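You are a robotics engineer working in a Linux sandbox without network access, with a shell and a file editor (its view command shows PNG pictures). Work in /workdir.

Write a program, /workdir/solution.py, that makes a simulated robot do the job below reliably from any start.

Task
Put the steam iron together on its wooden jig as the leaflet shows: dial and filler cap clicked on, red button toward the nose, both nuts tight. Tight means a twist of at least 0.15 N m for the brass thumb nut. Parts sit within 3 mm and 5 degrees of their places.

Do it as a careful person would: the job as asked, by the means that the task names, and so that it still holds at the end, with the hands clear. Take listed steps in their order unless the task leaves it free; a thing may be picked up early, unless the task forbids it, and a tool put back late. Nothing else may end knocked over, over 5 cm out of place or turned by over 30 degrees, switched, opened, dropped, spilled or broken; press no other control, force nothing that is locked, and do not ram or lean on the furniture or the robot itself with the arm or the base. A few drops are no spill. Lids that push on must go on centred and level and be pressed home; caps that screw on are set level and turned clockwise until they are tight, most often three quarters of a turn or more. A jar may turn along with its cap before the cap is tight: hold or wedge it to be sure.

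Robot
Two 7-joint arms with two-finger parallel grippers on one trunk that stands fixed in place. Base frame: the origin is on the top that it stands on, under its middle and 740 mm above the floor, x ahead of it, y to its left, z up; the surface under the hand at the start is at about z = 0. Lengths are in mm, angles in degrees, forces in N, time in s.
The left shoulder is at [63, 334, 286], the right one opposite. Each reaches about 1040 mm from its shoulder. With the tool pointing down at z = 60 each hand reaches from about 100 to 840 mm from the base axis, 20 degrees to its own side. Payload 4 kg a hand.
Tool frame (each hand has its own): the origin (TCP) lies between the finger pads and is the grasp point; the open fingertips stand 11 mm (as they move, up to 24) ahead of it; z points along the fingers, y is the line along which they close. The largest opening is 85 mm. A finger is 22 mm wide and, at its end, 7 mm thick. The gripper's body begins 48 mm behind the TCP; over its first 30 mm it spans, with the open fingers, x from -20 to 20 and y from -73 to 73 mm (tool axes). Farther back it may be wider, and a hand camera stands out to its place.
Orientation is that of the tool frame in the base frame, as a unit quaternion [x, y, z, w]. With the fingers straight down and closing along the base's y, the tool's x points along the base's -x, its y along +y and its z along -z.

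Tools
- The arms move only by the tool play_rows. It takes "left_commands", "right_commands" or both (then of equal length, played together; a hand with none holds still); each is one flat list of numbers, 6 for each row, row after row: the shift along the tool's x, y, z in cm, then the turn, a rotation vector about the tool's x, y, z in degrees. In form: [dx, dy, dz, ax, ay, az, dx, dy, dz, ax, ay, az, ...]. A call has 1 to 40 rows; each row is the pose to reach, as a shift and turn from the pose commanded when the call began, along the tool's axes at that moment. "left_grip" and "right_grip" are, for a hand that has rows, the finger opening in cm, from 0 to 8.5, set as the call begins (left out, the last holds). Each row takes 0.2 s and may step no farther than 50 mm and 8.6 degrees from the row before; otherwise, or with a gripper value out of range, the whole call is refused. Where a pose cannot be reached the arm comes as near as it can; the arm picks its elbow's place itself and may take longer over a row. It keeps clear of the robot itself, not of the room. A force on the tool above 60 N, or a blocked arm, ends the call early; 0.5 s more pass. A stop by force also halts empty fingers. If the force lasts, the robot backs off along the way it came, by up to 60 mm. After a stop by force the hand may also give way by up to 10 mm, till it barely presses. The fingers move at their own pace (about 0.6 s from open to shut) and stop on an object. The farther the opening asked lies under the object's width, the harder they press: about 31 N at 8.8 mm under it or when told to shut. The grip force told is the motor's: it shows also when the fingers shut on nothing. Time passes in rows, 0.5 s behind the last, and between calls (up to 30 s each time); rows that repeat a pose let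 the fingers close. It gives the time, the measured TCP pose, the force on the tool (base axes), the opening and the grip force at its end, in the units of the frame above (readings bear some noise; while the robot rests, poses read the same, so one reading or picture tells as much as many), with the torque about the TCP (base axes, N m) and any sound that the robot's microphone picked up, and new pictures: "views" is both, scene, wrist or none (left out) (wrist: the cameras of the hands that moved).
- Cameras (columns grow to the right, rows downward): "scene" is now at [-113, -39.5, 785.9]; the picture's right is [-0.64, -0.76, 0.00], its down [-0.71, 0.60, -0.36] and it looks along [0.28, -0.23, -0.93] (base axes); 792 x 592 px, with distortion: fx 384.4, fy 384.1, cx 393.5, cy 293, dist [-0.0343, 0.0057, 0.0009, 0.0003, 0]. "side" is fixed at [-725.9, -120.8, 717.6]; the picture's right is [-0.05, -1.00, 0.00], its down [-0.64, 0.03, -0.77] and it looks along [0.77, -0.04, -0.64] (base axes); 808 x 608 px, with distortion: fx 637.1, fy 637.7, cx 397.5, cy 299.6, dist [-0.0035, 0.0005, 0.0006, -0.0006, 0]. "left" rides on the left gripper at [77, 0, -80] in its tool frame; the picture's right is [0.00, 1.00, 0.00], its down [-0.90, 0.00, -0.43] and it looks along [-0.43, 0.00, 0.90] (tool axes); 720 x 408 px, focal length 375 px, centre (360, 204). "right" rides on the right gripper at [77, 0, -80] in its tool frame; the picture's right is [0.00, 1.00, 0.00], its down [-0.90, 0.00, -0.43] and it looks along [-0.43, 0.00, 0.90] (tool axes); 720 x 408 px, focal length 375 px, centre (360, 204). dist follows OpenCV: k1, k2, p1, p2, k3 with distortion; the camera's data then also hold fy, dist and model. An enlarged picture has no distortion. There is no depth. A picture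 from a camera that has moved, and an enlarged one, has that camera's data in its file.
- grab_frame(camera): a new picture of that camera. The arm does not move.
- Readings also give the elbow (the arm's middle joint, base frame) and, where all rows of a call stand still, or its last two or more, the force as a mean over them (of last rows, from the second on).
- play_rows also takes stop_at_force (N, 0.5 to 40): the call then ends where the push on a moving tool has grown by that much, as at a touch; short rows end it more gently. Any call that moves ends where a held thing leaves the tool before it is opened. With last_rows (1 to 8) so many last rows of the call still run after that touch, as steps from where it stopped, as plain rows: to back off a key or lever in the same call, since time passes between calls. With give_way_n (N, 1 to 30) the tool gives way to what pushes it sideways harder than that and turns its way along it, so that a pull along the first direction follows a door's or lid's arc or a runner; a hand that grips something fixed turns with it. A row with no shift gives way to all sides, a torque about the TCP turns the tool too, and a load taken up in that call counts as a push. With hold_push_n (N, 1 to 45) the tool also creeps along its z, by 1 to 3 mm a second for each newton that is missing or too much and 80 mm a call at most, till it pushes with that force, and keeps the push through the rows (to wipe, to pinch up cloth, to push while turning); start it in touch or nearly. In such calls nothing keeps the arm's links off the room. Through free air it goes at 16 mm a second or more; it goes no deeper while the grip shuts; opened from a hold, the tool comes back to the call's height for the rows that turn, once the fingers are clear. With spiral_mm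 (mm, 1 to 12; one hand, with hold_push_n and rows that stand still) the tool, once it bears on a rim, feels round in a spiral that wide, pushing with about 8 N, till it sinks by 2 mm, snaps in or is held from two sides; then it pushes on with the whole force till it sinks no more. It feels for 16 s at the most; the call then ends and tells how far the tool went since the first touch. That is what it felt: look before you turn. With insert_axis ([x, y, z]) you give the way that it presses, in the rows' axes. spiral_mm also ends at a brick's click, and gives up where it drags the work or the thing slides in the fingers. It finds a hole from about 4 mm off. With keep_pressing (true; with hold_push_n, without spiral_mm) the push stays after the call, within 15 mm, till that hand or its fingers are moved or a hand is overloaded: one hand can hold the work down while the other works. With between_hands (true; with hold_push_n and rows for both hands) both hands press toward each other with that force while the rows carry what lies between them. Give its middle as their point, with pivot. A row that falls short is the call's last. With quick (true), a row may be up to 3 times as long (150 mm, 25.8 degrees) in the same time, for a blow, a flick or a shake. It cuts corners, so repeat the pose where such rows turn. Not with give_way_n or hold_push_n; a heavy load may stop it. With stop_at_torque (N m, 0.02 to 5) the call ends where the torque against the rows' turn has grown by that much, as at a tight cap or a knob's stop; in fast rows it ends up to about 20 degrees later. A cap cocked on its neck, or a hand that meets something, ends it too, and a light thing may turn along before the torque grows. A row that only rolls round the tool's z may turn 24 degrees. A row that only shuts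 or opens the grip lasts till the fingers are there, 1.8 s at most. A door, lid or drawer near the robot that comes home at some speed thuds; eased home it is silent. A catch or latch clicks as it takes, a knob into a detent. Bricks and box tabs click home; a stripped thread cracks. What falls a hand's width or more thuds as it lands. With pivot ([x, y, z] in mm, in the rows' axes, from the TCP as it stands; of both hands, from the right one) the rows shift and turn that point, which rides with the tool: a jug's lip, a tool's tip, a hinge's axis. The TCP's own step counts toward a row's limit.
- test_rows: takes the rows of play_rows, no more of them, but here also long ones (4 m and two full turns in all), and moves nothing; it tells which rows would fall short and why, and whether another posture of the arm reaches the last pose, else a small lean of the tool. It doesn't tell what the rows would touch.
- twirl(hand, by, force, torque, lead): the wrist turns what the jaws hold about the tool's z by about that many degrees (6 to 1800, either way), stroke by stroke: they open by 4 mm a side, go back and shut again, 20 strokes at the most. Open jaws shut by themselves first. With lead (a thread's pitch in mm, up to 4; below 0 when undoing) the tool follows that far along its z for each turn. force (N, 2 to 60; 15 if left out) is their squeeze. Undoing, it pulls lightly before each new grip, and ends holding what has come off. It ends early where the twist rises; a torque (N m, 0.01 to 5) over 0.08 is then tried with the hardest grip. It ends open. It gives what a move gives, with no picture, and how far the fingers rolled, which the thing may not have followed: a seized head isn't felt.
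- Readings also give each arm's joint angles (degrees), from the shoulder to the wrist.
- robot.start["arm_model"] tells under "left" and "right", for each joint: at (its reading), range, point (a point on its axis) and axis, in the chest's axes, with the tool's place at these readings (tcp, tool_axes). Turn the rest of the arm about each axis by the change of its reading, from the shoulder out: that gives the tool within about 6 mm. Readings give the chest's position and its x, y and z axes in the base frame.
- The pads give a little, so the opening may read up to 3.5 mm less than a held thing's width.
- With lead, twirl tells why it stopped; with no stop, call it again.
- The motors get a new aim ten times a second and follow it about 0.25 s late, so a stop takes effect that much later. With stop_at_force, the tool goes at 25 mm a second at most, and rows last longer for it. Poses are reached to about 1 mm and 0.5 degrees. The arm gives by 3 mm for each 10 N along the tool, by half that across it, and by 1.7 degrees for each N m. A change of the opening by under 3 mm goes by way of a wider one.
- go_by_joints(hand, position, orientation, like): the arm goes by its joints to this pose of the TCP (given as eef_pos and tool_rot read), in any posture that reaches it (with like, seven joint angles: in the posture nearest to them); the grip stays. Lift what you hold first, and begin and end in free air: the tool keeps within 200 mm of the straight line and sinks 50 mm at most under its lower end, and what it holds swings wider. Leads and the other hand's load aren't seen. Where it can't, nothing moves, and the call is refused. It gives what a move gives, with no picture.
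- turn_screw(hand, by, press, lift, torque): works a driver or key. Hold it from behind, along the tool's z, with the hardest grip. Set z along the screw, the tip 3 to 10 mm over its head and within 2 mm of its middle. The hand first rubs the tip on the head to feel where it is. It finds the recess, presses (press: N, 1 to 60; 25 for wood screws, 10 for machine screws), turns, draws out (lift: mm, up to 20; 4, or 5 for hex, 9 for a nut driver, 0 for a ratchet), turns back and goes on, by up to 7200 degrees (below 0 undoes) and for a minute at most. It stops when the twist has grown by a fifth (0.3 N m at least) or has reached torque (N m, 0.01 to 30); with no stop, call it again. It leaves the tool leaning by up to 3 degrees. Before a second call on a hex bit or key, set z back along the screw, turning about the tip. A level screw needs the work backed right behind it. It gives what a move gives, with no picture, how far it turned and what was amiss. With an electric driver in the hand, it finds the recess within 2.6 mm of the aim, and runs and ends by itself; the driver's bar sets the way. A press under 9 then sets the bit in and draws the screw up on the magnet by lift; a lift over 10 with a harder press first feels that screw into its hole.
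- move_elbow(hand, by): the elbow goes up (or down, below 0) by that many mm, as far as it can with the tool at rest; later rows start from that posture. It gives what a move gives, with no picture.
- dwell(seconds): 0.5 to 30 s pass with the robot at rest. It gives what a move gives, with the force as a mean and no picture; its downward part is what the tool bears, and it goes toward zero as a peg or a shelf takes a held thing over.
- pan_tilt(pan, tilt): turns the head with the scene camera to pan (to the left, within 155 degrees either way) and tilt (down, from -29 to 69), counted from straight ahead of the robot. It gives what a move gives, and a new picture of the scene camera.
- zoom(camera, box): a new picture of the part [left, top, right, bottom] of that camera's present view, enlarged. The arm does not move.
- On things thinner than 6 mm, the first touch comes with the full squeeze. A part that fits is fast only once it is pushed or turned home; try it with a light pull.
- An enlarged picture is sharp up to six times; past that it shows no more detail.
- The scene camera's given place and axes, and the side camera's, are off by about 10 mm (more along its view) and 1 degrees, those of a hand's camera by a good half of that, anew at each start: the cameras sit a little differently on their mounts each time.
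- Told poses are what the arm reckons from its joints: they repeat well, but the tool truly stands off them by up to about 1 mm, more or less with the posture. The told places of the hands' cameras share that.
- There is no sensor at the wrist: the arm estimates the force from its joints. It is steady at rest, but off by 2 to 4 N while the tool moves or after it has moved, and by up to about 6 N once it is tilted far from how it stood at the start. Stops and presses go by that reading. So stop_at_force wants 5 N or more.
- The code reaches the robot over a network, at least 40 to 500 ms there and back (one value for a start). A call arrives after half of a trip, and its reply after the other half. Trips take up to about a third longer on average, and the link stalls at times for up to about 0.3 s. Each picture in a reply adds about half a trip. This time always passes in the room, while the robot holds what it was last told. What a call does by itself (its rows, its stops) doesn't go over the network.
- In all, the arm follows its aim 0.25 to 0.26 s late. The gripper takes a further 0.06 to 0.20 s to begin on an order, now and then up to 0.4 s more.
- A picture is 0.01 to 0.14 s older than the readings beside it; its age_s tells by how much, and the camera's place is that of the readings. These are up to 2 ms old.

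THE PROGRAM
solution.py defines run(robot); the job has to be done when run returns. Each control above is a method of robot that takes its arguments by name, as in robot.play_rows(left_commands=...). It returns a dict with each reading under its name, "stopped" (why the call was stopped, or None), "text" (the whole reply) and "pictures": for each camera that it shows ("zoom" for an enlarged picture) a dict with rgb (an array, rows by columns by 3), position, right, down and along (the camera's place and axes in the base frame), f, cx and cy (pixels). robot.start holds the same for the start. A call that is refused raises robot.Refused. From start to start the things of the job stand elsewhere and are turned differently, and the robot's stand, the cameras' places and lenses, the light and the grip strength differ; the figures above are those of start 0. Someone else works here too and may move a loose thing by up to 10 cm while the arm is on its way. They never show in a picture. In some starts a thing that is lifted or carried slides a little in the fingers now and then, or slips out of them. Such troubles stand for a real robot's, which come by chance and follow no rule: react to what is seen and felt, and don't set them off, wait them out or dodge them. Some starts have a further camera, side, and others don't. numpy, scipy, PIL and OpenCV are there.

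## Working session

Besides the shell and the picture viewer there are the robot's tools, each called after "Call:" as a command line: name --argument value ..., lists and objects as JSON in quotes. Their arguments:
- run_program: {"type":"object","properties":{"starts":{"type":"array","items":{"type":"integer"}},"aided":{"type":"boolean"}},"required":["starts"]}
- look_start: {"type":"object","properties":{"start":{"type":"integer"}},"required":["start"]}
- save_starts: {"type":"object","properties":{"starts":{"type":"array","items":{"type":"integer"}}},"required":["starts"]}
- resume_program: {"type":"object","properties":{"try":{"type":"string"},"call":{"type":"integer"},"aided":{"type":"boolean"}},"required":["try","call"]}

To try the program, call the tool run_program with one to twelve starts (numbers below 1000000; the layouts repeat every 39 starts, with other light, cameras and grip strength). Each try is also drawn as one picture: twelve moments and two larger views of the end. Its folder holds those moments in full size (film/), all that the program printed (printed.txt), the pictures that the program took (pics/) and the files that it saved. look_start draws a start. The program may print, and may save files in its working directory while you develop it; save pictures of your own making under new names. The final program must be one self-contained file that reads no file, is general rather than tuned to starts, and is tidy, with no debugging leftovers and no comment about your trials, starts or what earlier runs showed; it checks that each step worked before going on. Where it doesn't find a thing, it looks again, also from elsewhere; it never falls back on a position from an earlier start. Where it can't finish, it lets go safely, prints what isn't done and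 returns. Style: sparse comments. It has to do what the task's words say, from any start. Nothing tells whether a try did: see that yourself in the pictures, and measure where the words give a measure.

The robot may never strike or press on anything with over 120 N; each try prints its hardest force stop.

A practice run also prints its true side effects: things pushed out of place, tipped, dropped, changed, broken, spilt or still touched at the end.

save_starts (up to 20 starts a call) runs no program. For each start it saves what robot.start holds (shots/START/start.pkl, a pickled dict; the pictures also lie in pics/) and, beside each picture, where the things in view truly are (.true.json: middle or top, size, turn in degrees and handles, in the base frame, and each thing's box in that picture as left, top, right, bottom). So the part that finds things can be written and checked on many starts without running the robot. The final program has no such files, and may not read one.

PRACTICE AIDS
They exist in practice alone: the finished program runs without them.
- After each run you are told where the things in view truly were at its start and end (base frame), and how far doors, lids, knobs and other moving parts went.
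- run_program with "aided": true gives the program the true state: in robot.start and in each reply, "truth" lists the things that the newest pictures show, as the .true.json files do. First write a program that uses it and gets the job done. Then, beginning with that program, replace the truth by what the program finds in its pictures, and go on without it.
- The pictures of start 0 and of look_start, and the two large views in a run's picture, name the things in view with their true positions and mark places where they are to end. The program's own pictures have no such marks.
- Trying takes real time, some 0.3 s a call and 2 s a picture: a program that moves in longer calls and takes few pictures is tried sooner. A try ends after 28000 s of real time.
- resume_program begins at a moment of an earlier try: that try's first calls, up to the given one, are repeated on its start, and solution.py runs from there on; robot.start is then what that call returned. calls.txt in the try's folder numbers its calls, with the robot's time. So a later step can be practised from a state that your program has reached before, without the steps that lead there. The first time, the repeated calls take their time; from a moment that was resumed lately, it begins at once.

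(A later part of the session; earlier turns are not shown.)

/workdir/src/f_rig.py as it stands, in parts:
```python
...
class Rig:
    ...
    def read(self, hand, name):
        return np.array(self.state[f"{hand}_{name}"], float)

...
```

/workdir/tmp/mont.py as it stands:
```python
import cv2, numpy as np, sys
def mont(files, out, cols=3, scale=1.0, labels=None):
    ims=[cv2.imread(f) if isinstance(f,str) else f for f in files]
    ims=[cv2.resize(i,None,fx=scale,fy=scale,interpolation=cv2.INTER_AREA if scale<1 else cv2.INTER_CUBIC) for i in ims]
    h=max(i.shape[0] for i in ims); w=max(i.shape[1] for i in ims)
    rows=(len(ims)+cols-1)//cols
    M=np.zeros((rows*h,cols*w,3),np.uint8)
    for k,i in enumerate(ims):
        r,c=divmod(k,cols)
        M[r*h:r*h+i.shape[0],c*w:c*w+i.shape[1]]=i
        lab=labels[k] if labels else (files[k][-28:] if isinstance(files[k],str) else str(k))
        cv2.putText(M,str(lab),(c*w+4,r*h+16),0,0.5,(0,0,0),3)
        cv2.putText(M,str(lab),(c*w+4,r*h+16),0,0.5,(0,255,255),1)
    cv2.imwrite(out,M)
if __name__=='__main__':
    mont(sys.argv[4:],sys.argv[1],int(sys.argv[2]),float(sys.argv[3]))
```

```bash
cd /workdir && head -23 runs/014_start31/log.txt | cut -c1-260; sed -n 150,180p runs/014_start19/log.txt | cut -c1-260
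```

```text
[7] note scene ji(613,-33,0|0.73) le(670,299,-6|0.48) MISSING plate shield tank dial cap handle nut
[22] calibrated left 5 [-4.55 -0.79  5.    0.35 -0.11 -0.03] [610.48 -40.95] -0.17 0.89 [0.2  0.22 0.06 0.04 0.03 0.02 0.04 0.03 0.03]
[40] calibrated right 5 [ 0.43  0.5  -4.71 -0.56 -0.09  0.71] [610.   -41.46] -0.16 0.92 [0.24 0.34 0.08 0.05 0.04 0.02 0.04 0.04 0.03]
[44] head [ 2.81  8.21 13.24] [0.55 0.33 0.23] 0.94
[46]    hole 1.0 [ 657.98 -197.93]
[47]    hole 0.15 [450.01 113.11]
[48]    hole 0.16 [418.58  30.7 ]
[48] note scene ca(658,-198|0.79) di(545,107|0.76) le(668,287,-6|0.51) nu(451,114|0.76) nu(420,31|0.75) pl(280,-188,164|0.78) sh(942,-185,55|0.71) ta(317,264,57|0.75) MISSING handle
[50]    hole 0.16 [449.48 114.61]
[51]    hole 1.0 [ 657.25 -196.29]
[52]    hole 0.16 [418.04  32.29]
[53]    hole 0.73 [ 636.13 -186.82]
[53] note scene ca(657,-196|0.76) di(545,107|0.73) le(667,288,-6|0.72) nu(450,115|0.76) nu(419,32|0.74) pl(279,-187,164|0.79) sh(940,-183,55|0.72) ta(316,266,57|0.76) MISSING handle
[54] peer [795.53  36.11   8.  ] 24
[58] note right ca(657,-196|0.74) di(545,107|0.71) le(667,288,-6|0.70) nu(450,115|0.74) nu(419,32|0.72) pl(279,-187,164|0.76) sh(942,-184,55|0.97) ta(316,266,57|0.74) MISSING handle
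[58] peer [-54.47  11.11   8.  ] 8
[63] note right ca(657,-196|0.71) di(545,107|0.69) le(667,288,-6|0.68) nu(450,115|0.71) nu(419,32|0.70) pl(279,-187,164|0.73) sh(942,-184,55|0.92) ta(316,266,57|0.71) MISSING handle
[63] peer [  95.53 -363.89    8.  ] 8
[68] note right ca(657,-196|0.69) di(545,107|0.67) le(667,288,-6|0.66) nu(450,115|0.69) nu(419,32|0.68) pl(279,-187,164|0.71) sh(942,-184,55|0.88) ta(316,266,57|0.69) MISSING handle
[68] peer [470.53 -38.89   8.  ] 108
[72]    hole 0.28 [451.48 113.19]
[73]    hole 0.99 [ 658.99 -197.6 ]
[73] note left ca(660,-198|0.73) di(545,108|0.94) le(667,288,-6|0.64) nu(451,113|0.79) nu(419,32|0.66) pl(279,-187,164|0.69) sh(942,-184,55|0.84) ta(316,266,57|0.67) MISSING handle
      TRUE [261.0, -309.0] -90.0 0 [105.0, 143.0] est [ 259.35 -310.23  105.66] -90.0 0.5
[234]   stage 68 0.0 [ 0.4   0.02 68.38] [-0.13 -0.33  0.08] [ 2.4  2.2 -0.9]
[236]   held tank 0.81 206 [ 0.03  0.01 -0.09 -0.01 -0.11 -0.01] start 0
      TRUE [260.0, -309.0] -90.0 0 [74.0, 113.0] est [ 258.99 -309.74   75.45] -90.0 0.1
[236]   stage 38 0.0 [-0.17 -0.31 38.17] [0.03 0.26 0.11] [ 3.1 -0.2 -1. ]
[238]   held tank 0.79 205 [-0.02 -0.01 -0.01 -0.    0.02 -0.  ] start 0
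      TRUE [261.0, -309.0] -90.0 0 [44.0, 81.0] est [ 259.27 -310.17   44.39] -90.3 0.2
[238]   stage 7 0.0 [ 0.17 -0.01  7.11] [-0.11  0.05 -0.22] [ 2.5  0.5 -0.6]
[240]   held tank 0.82 207 [-0.    0.01  0.04 -0.01 -0.07 -0.02] start 0
      TRUE [261.0, -310.0] -90.0 0 [36.0, 73.0] est [ 259.62 -310.7    36.19] -90.2 0.2
[240]   stage 0 0.0 [ 0.68  0.35 -1.1 ] [ 0.09 -0.06 -0.17] [0.7 0.9 1.6]
[243]   inspect 0.82 1310 [ 0.36 -0.48  0.04  0.   -0.07  0.05] pl[-0.17 -0.02  0.04] sh[-0.44  0.06 -0.16] ta[ 0.28  0.59 -0.68  0.41  0.37 -0.2 ]
[243] verify tank 0.82 [ 0.45  0.61 -0.68] 0.55 -0.24
      TRUE [261.0, -310.0] -90.0 0 [36.0, 73.0] est [ 259.86 -310.3    36.6 ] -90.3 0.4
[243] KEEP step dial
[248]    hole 0.98 [ 147.07 -298.87]
[249]    hole 0.99 [ 431.75 -434.46]
[250]    hole 1.23 [ 158.79 -196.91]
[251]    hole 0.22 [ 425.3  -163.88]
[251] note scene ca(148,-300|0.80) ha(323,-639,-4|0.61) le(603,-287,-88|0.76) nu(425,-164|0.67) nu(152,-189|0.50) MISSING dial
[253]    hole 0.99 [ 429.92 -429.04]
[254]    hole 1.04 [ 156.49 -189.55]
[255]    hole 0.99 [ 429.92 -429.04]
[255] note scene ca(148,-300|0.77) ha(323,-639,-4|0.60) le(602,-281,-88|0.79) nu(425,-164|0.65) nu(152,-189|0.50) MISSING dial
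[255] peer [ 160.54 -522.94    8.  ] 63
[259]    hole 0.13 [ 153.52 -191.36]
[259] note right di(145,-292|1.00) ha(323,-639,-4|0.59) le(602,-281,-88|0.77) nu(153,-191|0.82) nu(425,-164|0.64) MISSING cap
[259] plan dial tow left 4.7 [ 74.  47.   1.  63. -15.  68. -69.] [-55.    95.26   0.  ]
[265]    hole 0.17 [ 156.05 -191.24]
[265] note left di(145,-293|0.93) ha(323,-639,-4|0.58) le(602,-281,-88|0.74) nu(156,-191|0.79) nu(425,-164|0.62) MISSING cap
[265] plan dial tow left 4.5 [ 78.  41.   1.  76. -12.  53. -71.] [-55.    95.26   0.  ]
```

View /workdir/runs/014_start31/film.png

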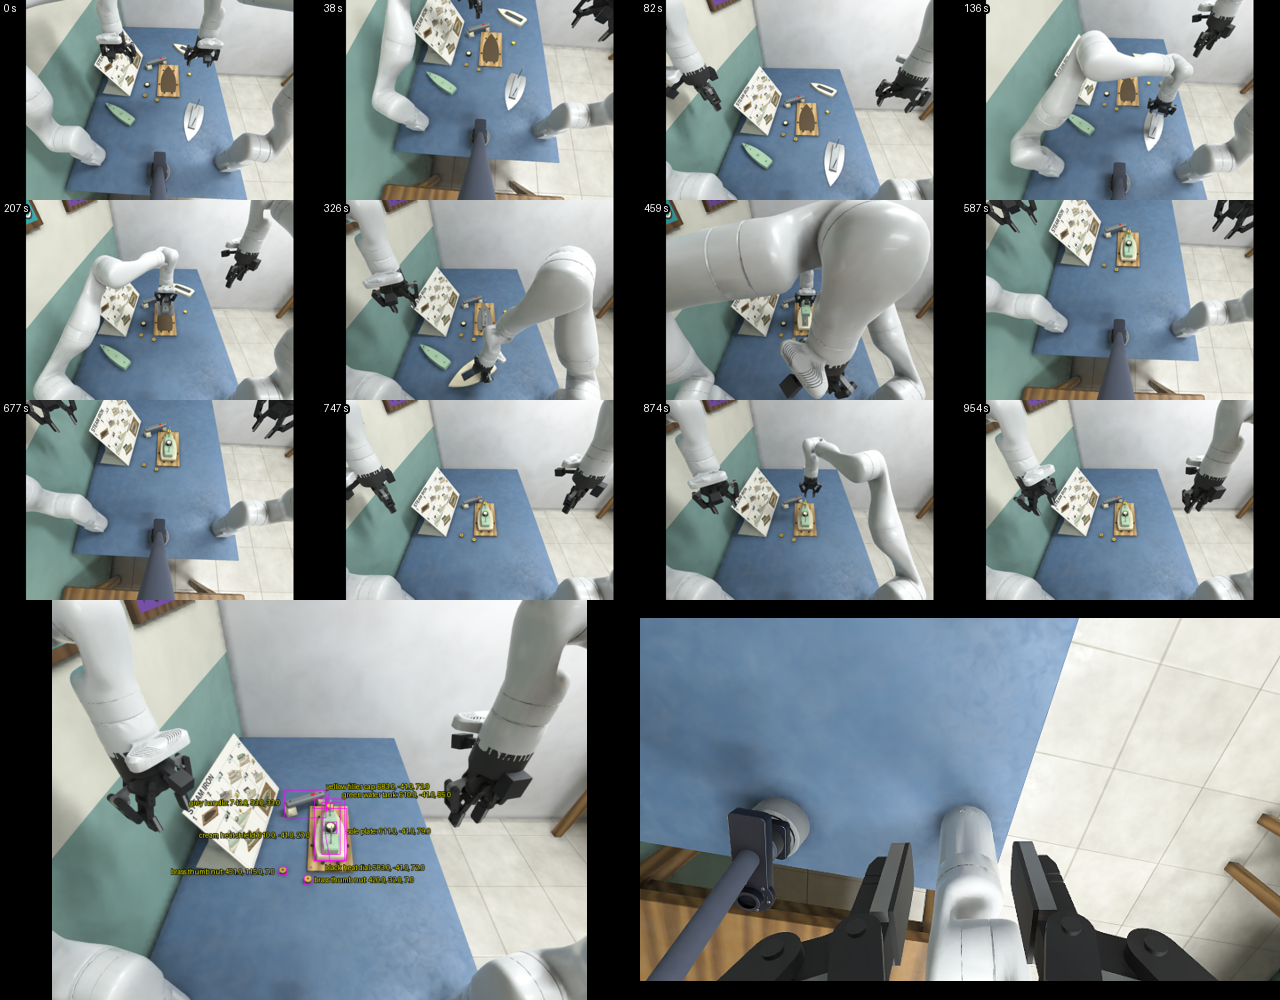

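```bash
cd /workdir && sed -n 270,279p runs/014_start19/calls.txt; ls runs/014_start19/d27* runs/014_start19/d28*; python - <<'E'
exec(open('tmp/dev2.py').read())
ims=[cv2.imread(f) for f in ['runs/014_start19/d271_close.jpg','runs/014_start19/d285_close.jpg']]
cv2.imwrite('tmp/v.png',np.hstack([cv2.resize(i,None,fx=.5,fy=.5,interpolation=cv2.INTER_AREA) for i in ims]))
E
grep -n -A45 "step nut 2" runs/014_start33/log.txt | head -60 | cut -c1-230
```

```text
270 567.9 s play_rows
271 568.3 s grab_frame
272 570.3 s play_rows
273 573.1 s play_rows
274 575.4 s play_rows
275 576.7 s dwell
276 579.2 s play_rows
277 582.6 s play_rows
278 589.8 s play_rows
279 591.5 s go_by_joints
runs/014_start19/d271_close.jpg
runs/014_start19/d271_close.pkl
runs/014_start19/d285_close.jpg
runs/014_start19/d285_close.pkl
306:[444] KEEP step nut 2
307-[444] plan nut seat left 1.4 [27. 48. -1. 61.  7. 71. 91.] None
308-[448] note left le(606,318,0|0.50) nu(623,90|0.71) 
309-[448] plan nut seat left 1.1 [27. 48. -1. 61.  7. 71. 91.] None
310-[451]   close look [0.35 1.69] 0.89
311-      TRUE [622.0, 91.0] 0.0 0 [0.0, 13.0] est [622.91  91.71   0.  ] -0.0 0.0
312-[457]   held nut 0.95 162 [ 2.1  -1.13  0.29  0.03 -0.02  0.  ] start 0
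313-      TRUE [624.0, 90.0] 0.0 0 [0.0, 13.0] est [624.62  91.05   0.01] 0.1 0.1
314-[461]   held nut 0.97 162 [ 0.41 -0.   -0.3   0.01 -0.59 -0.  ] start 0
315-      TRUE [620.0, 85.0] 0.0 0 [129.0, 142.0] est [620.88  85.82 129.39] 0.1 0.6
316-[462] KEEP insert
317-[462]   line up 32.16 0.2
318-[468]   held nut 0.96 162 [ 0.06  0.   -0.1   0.01  0.01 -0.  ] start 0
319-      TRUE [644.0, -41.0] -46.0 0 [169.0, 182.0] est [645.74 -40.37 169.01] -45.9 0.3
320-[468]   inspect 0.83 990 [-0.05  0.71 -0.02  0.03 -0.17 -0.02] pl[-0.3  -0.52 -0.13] sh[ 0.33  0.07 -0.23] ta[-0.21 -0.04 -0.15] di[-0.04  0.13 -0.  ] ca[-0.59  0.4   0.  ] ha[ 0.16  0.04 -0.27] nu[0. 0. 0.]
321-[468]   line up 2.06 0.27
322-[471]   held nut 0.96 162 [ 0.06 -0.01 -0.11  0.01  0.09 -0.  ] start 0
323-      TRUE [643.0, -43.0] -46.0 1 [167.0, 181.0] est [644.78 -43.75 167.94] -45.8 0.4
324-[471]   inspect 0.84 1072 [ 0.05 -0.44 -0.13 -0.06 -0.11  0.02] pl[-0.19 -0.17 -0.25] sh[ 0.12  0.04 -0.  ] ta[ 0.   -0.05 -0.01] di[-0.01  0.06 -0.  ] ca[0.21 0.25 0.  ] ha[-0.09 -0.08 -0.09] nu[0. 0. 0.]
325-[471]   line up 0.48 0.42
326-[474]   held nut 0.95 162 [-0.04  0.01  0.08  0.01 -0.05 -0.  ] start 0
327-      TRUE [642.0, -43.0] -46.0 0 [151.0, 164.0] est [644.07 -42.43 151.79] -45.9 0.3
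328-[474]   stage 21 0.0 [-0.42  0.67 21.45] [  0.26   0.05 -44.74] [-1.2  1.6  0. ]
329-[475]  > play_rows {'stop_at_force': 7} t 1147.1 [640.7 -43.3 174.4] F [-2.2  1.2 -0.1] w 23.6 26.9 | row 6: FORCE;  |  / row 6: FORCE; 
330-[476]  > play_rows {'stop_at_force': 7} t 1149.0 [641.3 -43.3 174.6] F [-2.5  1.3  1.2] w 23.6 26.6 | row 5: FORCE;  |  / row 5: FORCE; 
331-[478]   held nut 0.95 162 [ 0.1   0.01 -0.19  0.01  0.15 -0.  ] start 0
332-      TRUE [643.0, -43.0] -47.0 1 [146.0, 159.0] est [644.65 -43.23 146.46] -46.2 0.4
333-[478]   stage 7 0.0 [ 0.17 -0.11 16.12] [ -0.41   0.08 -45.08] [-2.5  1.3  1.2]
334-[481]   held nut 0.95 162 [ 0.08  0.01 -0.16  0.    0.13 -0.  ] start 0
335-      TRUE [643.0, -43.0] -47.0 0 [149.0, 162.0] est [644.41 -43.02 150.  ] -46.2 0.3
336-[484]   held nut 0.96 162 [-0.12 -0.01  0.26  0.01 -0.24 -0.  ] start 0
337-      TRUE [643.0, -44.0] -47.0 0 [146.0, 159.0] est [644.73 -43.64 146.36] -46.3 0.4
338-[484]   stage 12.199936577976008 1.3 [ 0.26 -0.52 16.02] [  0.07  -0.37 -45.17] [-2.2  1.7  5.5]
339-[487]   held nut 0.96 162 [ 0.01 -0.   -0.01  0.01 -0.01 -0.  ] start 0
340-      TRUE [643.0, -43.0] -47.0 0 [146.0, 159.0] est [644.45 -43.43 146.46] -46.3 0.3
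341-[490]   held nut 0.98 162 [ 0.12  0.01 -0.21  0.    0.12 -0.  ] start 0
342-      TRUE [643.0, -43.0] -47.0 0 [146.0, 159.0] est [644.67 -42.63 146.63] -46.2 0.2
343-[490]   stage 12.199936577976008 1.8 [ 0.18  0.49 16.28] [ -0.19   0.03 -45.08] [-2.2  1.5  5.7]
344-[493]   held nut 0.98 162 [ 0.02 -0.   -0.02  0.    0.01 -0.  ] start 0
345-      TRUE [643.0, -42.0] -47.0 0 [146.0, 159.0] est [644.13 -42.16 146.97] -45.9 0.2
346-[496]   held nut 0.96 164 [-0.15 -0.    0.32  0.01 -0.33 -0.  ] start 0
347-      TRUE [644.0, -44.0] -47.0 0 [146.0, 159.0] est [645.65 -43.99 146.24] -45.9 0.4
348-[496]   stage 12.199936577976008 2.3 [ 1.18 -0.85 15.9 ] [  0.21  -0.32 -44.75] [0.2 1.1 7.6]
349-[499]   held nut 0.97 162 [ 0.02 -0.   -0.02  0.   -0.01 -0.  ] start 0
350-      TRUE [642.0, -43.0] -47.0 0 [146.0, 159.0] est [644.48 -43.31 146.32] -46.4 0.3
351-[502]   held nut 0.96 162 [-0.   -0.01  0.01  0.01 -0.02 -0.  ] start 0
--
394:[549] KEEP step nut 2
395-[549] plan nut seat left 1.1 [61. 36. -1. 84.  8. 60. 84.] None
396-[552] note left le(606,318,0|0.50) nu(338,-106|0.74) 
397-[552] plan nut seat left 1.1 [61. 37. -1. 83.  7. 62. 74.] None
398-[555]   close look [ 1.6  -0.09] 0.88
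399-      TRUE [338.0, -106.0] -31.0 0 [0.0, 13.0] est [ 339.69 -106.21    0.  ] -0.0 0.0
400-[561]   held nut 0.96 161 [ 0.64 -0.95  0.05  0.01 -0.01 -0.  ] start 0
401-      TRUE [339.0, -107.0] -32.0 0 [0.0, 13.0] est [ 340.56 -107.01    0.32] -0.1 0.1
402-[565]   held nut 0.97 159 [ 0.09  0.01  0.11 -0.   -0.61  0.  ] start 0
403-      TRUE [333.0, -112.0] -32.0 1 [129.0, 143.0] est [ 334.9  -111.41  129.73] -0.2 1.0
404-[567] KEEP insert
405-[567]   line up 31.98 0.29
406-[571]   held nut 0.93 161 [-0.06  0.01  0.09 -0.    0.05  0.  ] start 0
```

View /workdir/tmp/v.png

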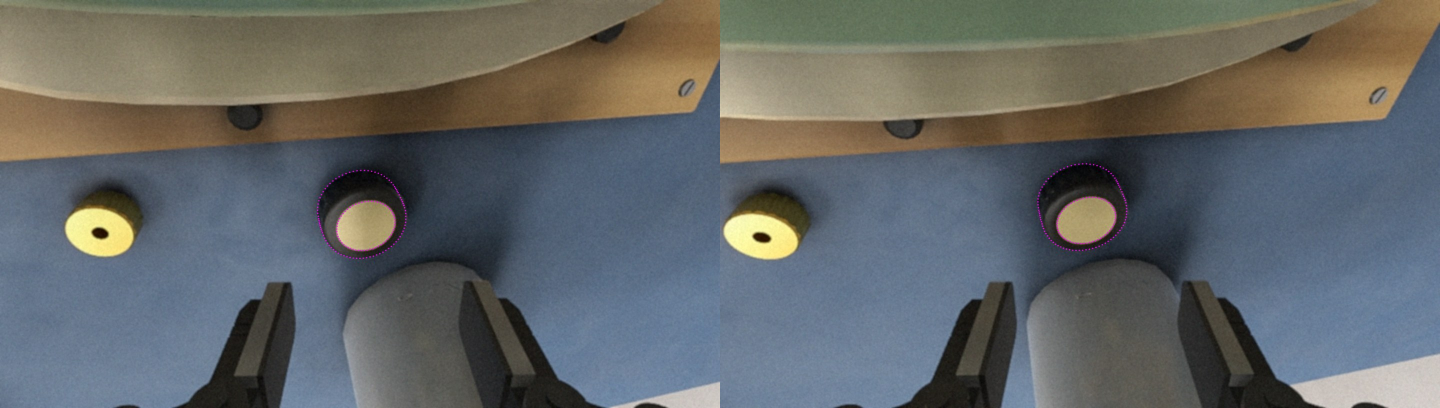

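```bash
cd /workdir && grep -n "inspect\|verify\|KEEP\|calibrated" runs/014_start33/log.txt | head -52 | cut -c1-250; python - <<'E'
exec(open('tmp/dev2.py').read())
ims=[cv2.imread(f'runs/014_start33/d471_insp{j}.jpg') for j in (0,1)]
cv2.imwrite('tmp/v.png',np.vstack(ims))
E
```

```text
2:[23] calibrated left 5 [-3.16  3.69 -1.62  0.08 -0.07 -0.55] [611.36 -40.22] -0.15 0.91 [0.19 0.25 0.07 0.04 0.03 0.03 0.05 0.04 0.03]
3:[41] calibrated right 5 [-1.6  -0.05 -4.69  0.62  0.47 -0.31] [609.95 -40.43] -0.03 0.92 [0.2  0.2  0.07 0.03 0.03 0.02 0.04 0.04 0.03]
10:[50] KEEP step plate
22:[71]   inspect 0.99 195 [-0.55 -0.65  0.05  0.04  0.02 -0.02]
23:[72] KEEP insert
32:[80]   inspect 0.88 831 [ 0.02  0.13 -0.67 -0.01  0.08  0.01] pl[ 0.05 -0.45  1.35 -0.02 -0.04 -0.13]
33:[80] verify plate 0.84 [ 0.05 -0.45  1.35] 0.05 -0.13
35:[80] KEEP step shield
61:[132]   inspect 0.92 500 [ 0.75  0.98 -0.22  0.07  0.01 -0.07] pl[-0.3  -0.29  0.05]
62:[133] KEEP insert
70:[141]   inspect 0.91 718 [ 0.2  -0.5  -0.09 -0.09 -0.13  0.05] pl[-0.23  0.24 -0.03] sh[-0.94  0.14 -0.21 -0.25  0.52 -0.4 ]
71:[141] verify shield 0.88 [-0.71 -0.11 -0.2 ] 0.58 -0.37
73:[141] KEEP step tank
89:[164]   inspect 0.9 531 [ 0.06  0.06  0.11  0.07 -0.03  0.  ] pl[-0.03 -0.26  0.18] sh[ 0.02 -0.01  0.06]
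90:[165] KEEP insert
119:[187]   inspect 0.87 1181 [ 0.28 -0.18 -0.01  0.02 -0.07  0.03] pl[-0.2   0.14  0.  ] sh[ 0.15 -0.31  0.12] ta[ 0.34 -0.29 -0.2   0.5   0.19 -0.23]
120:[187] verify tank 0.81 [ 0.54 -0.43 -0.19] 0.54 -0.24
122:[187] KEEP step dial
132:[207] KEEP insert
136:[211]   inspect 0.86 1024 [-0.12  0.07 -0.24  0.09 -0.14  0.01] pl[-0.21 -0.57 -0.18] sh[ 0.17 -0.22  0.1 ] ta[ 0.03 -0.15 -0.1 ]
140:[214]   inspect 0.88 993 [ 0.14  0.08 -0.18  0.06 -0.09  0.03] pl[-0.11 -0.12 -0.08] sh[ 0.05 -0.05 -0.  ] ta[-0.03 -0.09 -0.  ]
146:[221]   inspect 0.88 1449 [-0.29 -0.3   0.51 -0.16  0.04 -0.06] pl[0.21 0.03 0.02] sh[0.08 0.01 0.05] ta[ 0.07 -0.08  0.04] di[ 0.25 -0.07  1.44  1.05  0.47  0.13]
147:[221] verify dial 0.98 [0.17 0.02 1.47] 1.15 0.09
149:[221] KEEP step cap
165:[250] KEEP step cap
176:[273] KEEP insert
180:[278]   inspect 0.8 861 [-0.3  -0.05 -0.18 -0.26  0.01 -0.01] pl[ 0.79  0.33 -0.11] sh[ 0.06 -0.14 -0.04] ta[ 0.36 -0.19  0.03] di[0. 0. 0.]
184:[284]   inspect 0.82 858 [ 0.13  0.09  0.23 -0.23 -0.03 -0.04] pl[ 0.35  0.11 -0.07] sh[ 0.13  0.04 -0.02] ta[ 0.27 -0.05  0.08] di[-0.  0.  0.]
188:[287]   inspect 0.8 786 [-0.22  0.25  0.01 -0.14 -0.02  0.01] pl[-0.1   0.12 -0.02] sh[-0.02  0.08  0.02] ta[0.1  0.02 0.02] di[-0. -0. -0.]
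193:[295]   inspect 0.81 1290 [ 0.12 -0.1  -1.11 -0.13 -0.06 -0.07] pl[-0.06 -0.24  0.27] sh[0.26 0.09 0.07] ta[-0.15  0.56  0.13] di[ 0.82  0.32 -0.  ] ca[-0.99  0.61 -1.54  0.06 -0.12 -0.05]
194:[295] verify cap 0.84 [-0.84 -0.12 -1.54] 0.13 -0.19
196:[298]   inspect 0.82 1351 [ 0.1  -0.26  0.03 -0.12  0.02  0.05] pl[ 0.04  0.27 -0.08] sh[ 0.25  0.2  -0.05] ta[ 0.    0.17 -0.  ] di[ 0.32  0.31 -0.  ] ca[ 0.11 -0.2  -0.  ]
198:[305] KEEP step handle
233:[371]   inspect 0.86 1309 [-1.08  0.19  0.63 -0.03 -0.12 -0.04] pl[-0.01  0.05  0.21] sh[ 0.16  0.08 -0.  ] ta[0.26 0.04 0.04] di[-0.63  0.08  0.  ] ca[0. 0. 0.]
234:[372] KEEP insert
260:[392]   inspect 0.85 1246 [ 0.5   0.24 -0.16 -0.02 -0.1   0.02] pl[-0.09  0.02  0.14] sh[0.01 0.15 0.01] ta[-0.25  0.14 -0.11] di[-0.05 -0.1   0.  ] ca[0. 0. 0.] ha[ 0.53  0.64 -0.56  0.61 -0.19  0.2 ]
261:[392] verify handle 0.9 [ 0.62  0.69 -0.55] 0.64 0.06
263:[392] KEEP step nut 1
273:[409] KEEP insert
277:[413]   inspect 0.88 1346 [ 0.31 -0.38  0.31 -0.3  -0.07 -0.03] pl[-0.76 -1.15 -0.14] sh[-0.95 -0.08  0.08] ta[ 0.1  -0.22  0.15] di[-0.33 -0.35 -0.  ] ca[0. 0. 0.] ha[ 0.21 -0.46 -0.02]
281:[418]   inspect 0.82 1276 [-0.11  1.01 -0.02 -0.29 -0.05  0.46] pl[-0.14 -0.   -0.05] sh[-0.25 -0.08  0.07] ta[-0.04  0.04  0.09] di[-0.12 -0.14 -0.  ] ca[0. 0. 0.] ha[-0.09 -0.05 -0.06]
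289:[427]   inspect 0.91 1257 [ 0.05 -0.68 -0.29 -0.16 -0.1  -0.43] pl[-0.27 -0.22 -0.12] sh[-0.16  0.03  0.04] ta[-0.09  0.02  0.  ] di[-0.14  0.07  0.  ] ca[0. 0. 0.] ha[0.04 0.17 0.14] nu[ 0.6   0.47 -1.25  0.02 -0.33  0.03]
290:[427] verify nut 1 0.94 [0.88 0.51 4.75] 0.33 0.15
292:[430]   inspect 0.92 1237 [ 0.08  0.02  0.04 -0.13 -0.08 -0.04] pl[ 0.01  0.07 -0.22] sh[-0.04 -0.11 -0.02] ta[-0.1  -0.03  0.01] di[-0.12  0.    0.  ] ca[0. 0. 0.] ha[-0.12  0.17  0.06] nu[-0.02  0.05 -0.  ]
303:[444]   inspect 0.91 1201 [ 0.02 -0.19 -0.17 -0.17 -0.11 -0.02] pl[-0.19  0.33 -0.22] sh[-0.11  0.48 -0.28] ta[-0.16  0.25 -0.19] di[-0.07  0.17  0.  ] ca[0. 0. 0.] ha[-0.02 -0.03 -0.2 ] nu[-0.38  0.68  0.62 -0.35 -0.08 -0.04]
304:[444] verify nut 1 0.9 [0.65 0.14 0.63] 0.52 0.55
306:[444] KEEP step nut 2
316:[462] KEEP insert
320:[468]   inspect 0.83 990 [-0.05  0.71 -0.02  0.03 -0.17 -0.02] pl[-0.3  -0.52 -0.13] sh[ 0.33  0.07 -0.23] ta[-0.21 -0.04 -0.15] di[-0.04  0.13 -0.  ] ca[-0.59  0.4   0.  ] ha[ 0.16  0.04 -0.27] nu[0. 0. 0.]
324:[471]   inspect 0.84 1072 [ 0.05 -0.44 -0.13 -0.06 -0.11  0.02] pl[-0.19 -0.17 -0.25] sh[ 0.12  0.04 -0.  ] ta[ 0.   -0.05 -0.01] di[-0.01  0.06 -0.  ] ca[0.21 0.25 0.  ] ha[-0.09 -0.08 -0.09] nu[0. 0. 0.]
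353:[502] KEEP insert
357:[505]   inspect 0.82 1015 [-0.01  0.33  0.15 -0.03 -0.12 -0.03] pl[-0.13  0.03 -0.04] sh[0.12 0.02 0.02] ta[-0.03  0.04 -0.  ] di[-0.02  0.04 -0.  ] ca[-0.46  0.08  0.  ] ha[-0.    0.1  -0.06] nu[0. 0. 0.]
```

View /workdir/tmp/v.png

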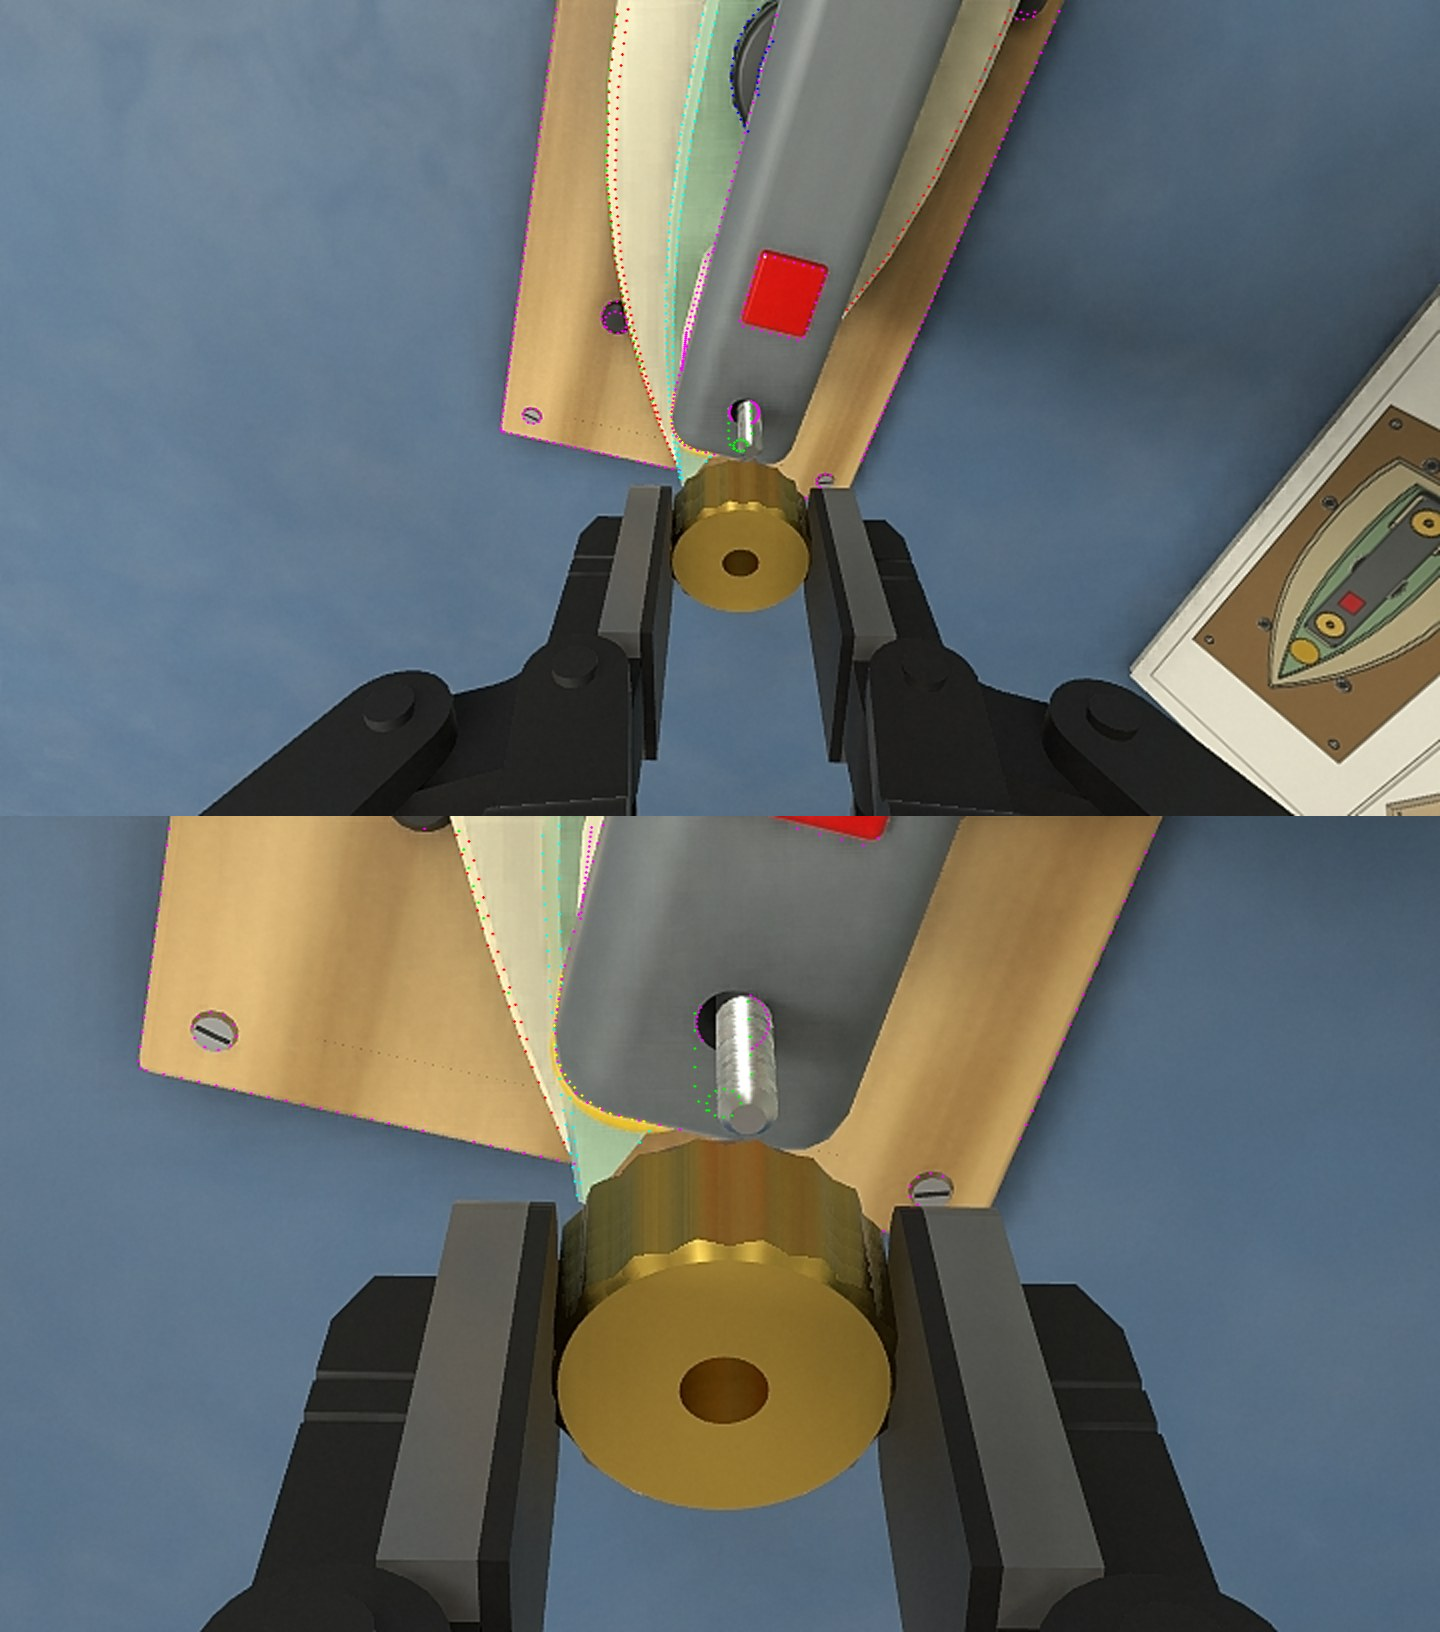

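```bash
cd /workdir && for s in 17 4; do echo == $s; grep -B5 -A4 "Setback" runs/014_start$s/log.txt | grep -v "hole\|KEEP" | cut -c1-250; done; echo == 15;  grep -B3 -A1 "Setback" runs/014_start15/log.txt | grep -v "hole\|KEEP"| cut -c1-200
```

```text
== 17
[116] plan shield seat right 1.0 [ 30.  16.  -0. 118.   0.  46.  32.] None
[122] note right ca(203,235|0.80) di(447,329|0.63) ha(451,95,83|0.54) le(662,231,-87|0.66) nu(434,434|0.77) nu(204,192|0.75) sh(312,-160,-118|0.84) ta(443,647,49|0.62) 
[122] plan shield seat right 0.5 [ 30.  16.  -0. 118.   0.  46.  32.] None
[125]   close look [-0.06  0.38] 0.98
      TRUE [311.0, -160.0] -118.0 0 [0.0, 18.0] est [ 312.51 -160.      0.  ] -117.7 0.0
Setback: the fingers did not shut on the shield as they should.
[131] plan shield seat right 0.5 [ 30.  16.  -0. 118.   0.  46.  32.] None
[135] note right ca(203,235|0.77) di(447,329|0.62) ha(451,95,83|0.54) le(662,231,-87|0.64) nu(434,434|0.74) nu(204,192|0.73) sh(264,-91,-114|0.65) ta(443,647,49|0.61) 
[135] plan shield seat right 0.6 [ 44.  17.  -0. 117.   0.  46.  22.] None
--
[249] plan cap seat right 0.5 [ 76.  44.  -0.  68.   0.  68. -36.] None
[252]   close look [-0.26 -0.06] 0.97
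      TRUE [202.0, 236.0] 108.0 0 [0.0, 16.0] est [203.78 235.87   0.  ] -0.0 0.0
[258]   held cap 0.45 67 [-1.61 -0.65  0.02  0.   -0.   -0.  ] start 8
      TRUE [202.0, 237.0] 108.0 0 [1.0, 17.0] est [202.34 235.43   0.25] -0.1 0.1
Setback: the cap does not sit in the fingers as it should.
[260] plan cap seat right 0.6 [ 76.  44.  -0.  68.   0.  68. -36.] None
== 4
[100]   posture off right [-8.45  0.4  -8.85 -0.2   0.5   0.1  -0.5 ]
[104] note left ca(475,-23|0.68) di(434,-200|0.66) ha(403,-369,56|0.52) le(611,-107,-92|0.68) nu(375,57|0.61) nu(107,-3|0.60) sh(205,-460,-87|0.85) ta(438,278,70|0.64) 
[104] plan shield lay left 15.0 [  75.   68.    0.   19.   -3.   82. -168.] None
[107]   close look [ 0.58 -0.08] 0.95
      TRUE [203.0, -460.0] -87.0 0 [0.0, 18.0] est [ 204.68 -460.21    0.  ] -87.4 0.0
Setback: the fingers did not shut on the shield as they should.
[113] plan shield lay left 15.0 [  75.   68.    0.   19.   -3.   82. -168.] None
[117] note left ca(475,-23|0.66) di(434,-200|0.65) ha(403,-369,56|0.51) le(611,-107,-92|0.66) nu(375,57|0.60) nu(107,-3|0.59) sh(121,-486,-90|0.58) ta(438,278,70|0.63) 
[117] plan shield lay right 17.9 [-68.  16.   4. 126.  -9.  61. -11.] None
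--
      TRUE [120.0, -486.0] -90.0 0 [0.0, 18.0] est [ 121.67 -486.47    0.  ] -90.2 0.0
[138]   held shield 0.93 181 [-0.14 -0.42  0.4   0.   -0.04 -0.03] start 0
      TRUE [120.0, -486.0] -90.0 0 [0.0, 18.0] est [ 121.29 -486.26    0.11] -90.2 0.0
[141]   held shield 0.28 198 [-4.26 -0.02 -3.57 -0.   13.87 -0.  ] start 29
      TRUE [121.0, -515.0] -90.0 24 [85.0, 203.0] est [ 122.37 -519.8   137.51] -89.6 12.8
Setback: the shield does not sit in the fingers as it should.
[142] lay down [249.23 141.28] 0
[148]   held shield 0.24 196 [-0.71  0.03  0.94 -0.   17.45  0.  ] start 29
      TRUE [274.0, 142.0] 0.0 25 [81.0, 205.0] est [283.96 141.88 133.18] -0.0 17.3
== 15
[109]   held shield 0.96 166 [ 0.13  0.02  0.04  0.02 -0.09  0.  ] start 0
      TRUE [848.0, -207.0] 58.0 0 [129.0, 148.0] est [ 846.8  -209.04  129.48] 57.8 0.3
[109] lay down [-206.45   36.22] 90
Setback: there is no way for the right arm.
[110] lay down [-206.45   36.22] 90
--
[140]   held shield 0.96 166 [ 0.11  0.01 -0.02  0.02 -0.13  0.01] start 0
      TRUE [839.0, -220.0] 59.0 0 [129.0, 148.0] est [ 838.15 -221.86  129.37] 58.2 0.4
[140] lay down [-206.45   36.22] 90
Setback: there is no way for the right arm.
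[141] lay down [-206.45   36.22] 90
--
[172]   held shield 0.95 165 [ 0.1  -0.02 -0.09  0.02 -0.1   0.01] start 0
      TRUE [834.0, -233.0] 59.0 0 [129.0, 147.0] est [ 833.02 -234.02  128.6 ] 58.5 0.1
[172] lay down [-206.45   36.22] 90
Setback: there is no way for the right arm.
[173] lay down [-206.45   36.22] 90
--
[203]   held shield 0.96 164 [ 0.05  0.03  0.05  0.02 -0.03  0.  ] start 0
      TRUE [828.0, -244.0] 60.0 1 [128.0, 149.0] est [ 827.61 -245.23  129.3 ] 59.3 0.6
[203] lay down [-206.45   36.22] 90
Setback: there is no way for the right arm.
[204] lay down [-206.45   36.22] 90
--
      TRUE [754.0, 142.0] 155.0 1 [0.0, 16.0] est [754.76 143.24   0.8 ] 0.0 0.1
[360]   held cap 0.99 78 [ 0.58  0.02 -0.5  -0.01 -0.78  0.  ] start 0
      TRUE [729.0, 133.0] 155.0 1 [127.0, 144.0] est [728.81 134.3  128.17] -0.0 1.1
Setback: go_by_joints was refused: it found no way there; nothing moved.
[362] lay down [333.55 -53.78] 0
```

```bash
cd /workdir && echo == 30; grep -B6 -A10 -m1 "Setback" runs/014_start30/log.txt | grep -v "hole\|KEEP" | cut -c1-250; grep -A200 "step handle" runs/014_start30/log.txt | grep "stage\|inspect\|Setback\|line up" | head -24 | cut -c1-170; echo == 33;  grep -B5 -A1 -m1 "Setback" runs/014_start33/log.txt | cut -c1-200
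```

```text
== 30
[211] plan dial seat right 0.2 [ 19.  23.  -0. 108.   0.  49. 121.] None
[214]   close look [ 0.23 -0.04] 0.95
      TRUE [441.0, -192.0] 78.0 0 [0.0, 16.0] est [ 440.45 -194.89    0.  ] -0.0 0.0
[220]   held dial 0.94 241 [ 0.08  0.18  0.68 -0.04 -0.03  0.  ] start 0
      TRUE [441.0, -192.0] 77.0 0 [0.0, 16.0] est [ 440.62 -194.56    0.53] -0.0 0.1
[221]  > play_rows {} t 417.5 [ 440.8 -191.9   60.6] F [ 1.3 -1.4  0.3] w 0.0 31.2 | row 6: the held thing left the tool; the commanded pose is now the measured one |  / row 6: the held thing left the tool; the commanded pose is now the measured one
Setback: the dial has left the fingers.
[229] note scene ca(417,-64|0.82) di(441,-196|0.64) ha(947,138,-28|0.66) le(535,306,5|0.60) nu(688,153|0.75) nu(743,102|0.73) 
[232] note scene ca(417,-64|0.78) di(439,-195|0.63) ha(947,138,-28|0.65) le(534,306,5|0.64) nu(743,103|0.80) nu(687,153|0.74) 
[232] plan dial seat right 0.7 [ 19.  23.  -0. 108.   0.  49. 101.] None
[237] note right ca(417,-64|0.76) di(440,-195|0.99) ha(947,138,-28|0.63) le(534,306,5|0.63) nu(743,103|0.77) nu(687,153|0.72) 
[237] plan dial seat right 0.2 [ 19.  23.  -0. 108.   0.  49. 101.] None
[329]   inspect 0.85 1166 [ 0.01 -0.3   0.87 -0.    0.14 -0.  ] pl[ 0.13 -0.11 -0.03] sh[ 0.08 -0.03 -0.06] ta[ 0.24 -0.02 -0.03] di[ 0.07 -0.02 -0.  ] ca[0.07 0.25 0.  ]
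[330]   line up 37.94 0.48
[333]   line up 1.93 0.73
[335]   line up 0.72 0.25
[337]   stage 84.5 0.0 [ 0.51 -0.18 84.48] [ 0.16 -0.13 -0.46] [ 0.2  2.3 -3.3]
[339]   stage 78 1.3 [ 0.66  0.02 78.29] [ 0.05 -0.01 -0.  ] [ 2.7  1.7 -1.7]
[341]   stage 67.5 0.0 [ 0.44 -0.08 67.28] [ 0.07 -0.33 -0.02] [ 3.7  1.3 -0.8]
[343]   stage 62 1.3 [ 0.71 -0.5  65.84] [-0.23 -0.83  0.24] [2.7 1.4 3. ]
[347]   stage 62 1.8 [ 0.48 -0.52 66.09] [-0.02 -0.76  0.09] [2.9 2.9 3.6]
[351]   stage 62 2.3 [ 0.51 -0.59 65.3 ] [-0.06 -1.33  0.1 ] [2.  1.5 3.6]
[360]   inspect 0.87 1265 [-0.35  0.   -0.77 -0.07 -0.12  0.01] pl[0.38 0.08 0.02] sh[-0.01  0.07  0.02] ta[-0.41  0.11 -0.02] di[-0.42 -0.01 -0.  ] ca[-0.39  0.19 -0.  ]
[361]   line up 35.66 1.35
[364]   line up 4.73 0.3
[366]   line up 0.44 0.39
[368]   stage 84.5 0.0 [ 0.69 -0.52 84.73] [-0.29 -0.29  0.13] [ 1.1  1.4 -0.9]
[370]   stage 78 1.3 [ 0.7   0.51 78.11] [ 0.15 -0.24 -0.34] [ 2.9  0.6 -1.8]
[372]   stage 67.5 0.0 [ 0.71  0.26 67.33] [ 0.08 -0.26  0.17] [ 3.   1.1 -1.3]
[374]   stage 62 1.3 [ 0.5  -0.24 66.51] [ 0.18 -0.99  0.08] [1.5 2.6 4.3]
[378]   stage 62 1.8 [ 0.71 -0.93 65.72] [-0.26 -1.77  0.18] [0.  3.3 4.9]
[382]   stage 62 2.3 [ 0.96 -0.78 65.87] [-0.06 -1.81  0.05] [1.7 2.  5.4]
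Setback: the handle does not go onto its seat.
[417]   inspect 0.85 663 [-0.49  0.26 -0.27 -0.04  0.04  0.1 ] pl[ 0.12  0.08 -0.06] sh[0.01 0.07 0.04] ta[-0.21 -0.03 -0.14] di[0.03 0.2  0.  ] ca[0. 0. 0.]
[418]   line up 35.84 0.34
[421]   line up 1.34 1.13
== 33
      TRUE [737.0, 165.0] -136.0 0 [0.0, 16.0] est [738.65 166.18   0.  ] 0.0 0.0
[235]   held cap 0.74 80 [ 0.43 -0.31  0.15  0.   -0.    0.  ] start 8
      TRUE [737.0, 164.0] -136.0 0 [0.0, 16.0] est [739.37 166.    -0.01] -0.1 0.1
[239]   held cap 0.99 78 [ 1.17 -0.11 -1.95  0.01 -0.31 -0.  ] start 0
      TRUE [717.0, 147.0] -136.0 0 [127.0, 143.0] est [717.95 147.11 128.49] 0.3 0.7
Setback: the cap cannot be put on as it is held.
[240] lay down [340.22 -61.68] 0
```

```bash
cd /workdir && grep -A200 "step handle" runs/014_start30/log.txt | grep -B1 "stage" | grep -v "^--" | paste - - | awk 'NR<=4||NR>12' | cut -c1-200 | head -14; for s in 5 1 8 17 19 27 30 33 31 4 15 20; do echo -n "$s: "; awk '/KEEP step/{n=$4$5} /stage/{if($4>0) c[n]++} END{for(k in c) printf "%s=%d ",k,c[k]; print ""}' runs/014_start$s/log.txt; done; python - <<'E'
exec(open('tmp/dev2.py').read())
import glob
fs=sorted(glob.glob('runs/014_start30/d3[26]*insp*'));print(fs)
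ims=[cv2.imread(f'runs/014_start30/d360_insp{j}.jpg') for j in (0,1)]
cv2.imwrite('tmp/v.png',np.vstack([i[:620] for i in ims]))
E
```

```text
      TRUE [580.0, -40.0] -1.0 2 [147.0, 218.0] est [581.71 -42.92 149.77] -0.5 0.0	[337]   stage 84.5 0.0 [ 0.51 -0.18 84.48] [ 0.16 -0.13 -0.46] [ 0.2  2.3 -3.3]
      TRUE [580.0, -40.0] 0.0 2 [141.0, 213.0] est [581.85 -42.73 143.58] -0.0 0.1	[339]   stage 78 1.3 [ 0.66  0.02 78.29] [ 0.05 -0.01 -0.  ] [ 2.7  1.7 -1.7]
      TRUE [580.0, -40.0] 0.0 2 [130.0, 201.0] est [581.61 -42.85 132.57] -0.1 0.2	[341]   stage 67.5 0.0 [ 0.44 -0.08 67.28] [ 0.07 -0.33 -0.02] [ 3.7  1.3 -0.8]
      TRUE [580.0, -41.0] 0.0 1 [130.0, 199.0] est [581.88 -43.27 131.13] 0.2 0.8	[343]   stage 62 1.3 [ 0.71 -0.5  65.84] [-0.23 -0.83  0.24] [2.7 1.4 3. ]
      TRUE [580.0, -41.0] 0.0 1 [144.0, 212.0] est [580.71 -42.81 147.25] -0.1 1.1	[427]   stage 84.5 0.0 [-1.   -0.23 81.96] [-0.04  0.95 -0.04] [ 1.   2.3 -1.1]
      TRUE [580.0, -41.0] 1.0 0 [141.0, 207.0] est [581.09 -42.74 142.8 ] 0.2 0.2	[429]   stage 78 1.3 [-0.61 -0.16 77.51] [0.29 0.03 0.25] [ 0.5  1.7 -2.7]
      TRUE [580.0, -41.0] 0.0 1 [130.0, 198.0] est [581.98 -42.89 132.43] -0.3 0.6	[431]   stage 67.5 0.0 [ 0.29 -0.29 67.15] [-0.19 -0.62 -0.19] [-0.3  2.2 -2.3]
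      TRUE [580.0, -40.0] 0.0 0 [126.0, 192.0] est [581.52 -42.67 127.64] 0.0 0.3	[433]   stage 62 1.3 [-0.16 -0.05 62.36] [-0.06  0.13  0.11] [ 1.1  1.8 -1.3]
      TRUE [580.0, -41.0] 0.0 0 [101.0, 168.0] est [580.9  -43.04 103.19] 0.0 0.6	[435]   stage 38 0.0 [-0.73 -0.37 37.9 ] [-0.07  0.48  0.13] [-0.9  2.2 -1.6]
      TRUE [580.0, -40.0] 0.0 0 [70.0, 137.0] est [581.35 -42.6   72.35] 0.1 0.3	[437]   stage 7 0.0 [-0.23  0.13  7.07] [-0.02  0.19  0.14] [-1.4  0.9 -1.3]
      TRUE [581.0, -40.0] 0.0 0 [64.0, 130.0] est [579.42 -42.63  67.41] -0.0 1.8	[439]   stage 0 0.0 [-2.14  0.11  2.12] [0.06 1.69 0.08] [ 0.   1.9 -0.3]
      TRUE [581.0, -40.0] 0.0 1 [64.0, 134.0] est [582.99 -42.1   68.21] -0.0 0.5	[443]   stage 0 1.3 [1.42 0.64 2.93] [ 0.07 -0.61  0.07] [0.1 1.5 3.6]
      TRUE [580.0, -41.0] 0.0 0 [64.0, 130.0] est [579.78 -43.03  67.33] -0.1 1.3	[447]   stage 0 1.8 [-1.78 -0.29  2.04] [ 0.12  1.2  -0.03] [-0.8  1.   2. ]
      TRUE [581.0, -40.0] 0.0 1 [64.0, 132.0] est [581.41 -42.43  67.91] -0.1 0.6	[451]   stage 0 2.3 [-0.16  0.31  2.63] [-0.05  0.5   0.01] [-0.4  0.6  1.7]
5: tank=2 nut2=2 handle=2 
1: tank=2 nut1=6 handle=2 
8: tank=2 handle=2 
17: tank=2 handle=4 
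19: tank=3 
27: tank=2 nut1=1 nut2=1 handle=5 
30: tank=2 handle=15 
33: tank=2 nut2=30 handle=2 
31: tank=2 
4: tank=2 nut2=6 handle=3 
15: tank=3 handle=6 
20: tank=2 nut2=1 handle=4 
['runs/014_start30/d329_insp0.jpg', 'runs/014_start30/d329_insp0.pkl', 'runs/014_start30/d329_insp1.jpg', 'runs/014_start30/d329_insp1.pkl', 'runs/014_start30/d360_insp0.jpg', 'runs/014_start30/d360_insp0.pkl', 'runs/014_start30/d360_insp1.jpg', 'runs/014_start30/d360_insp1.pkl']
```

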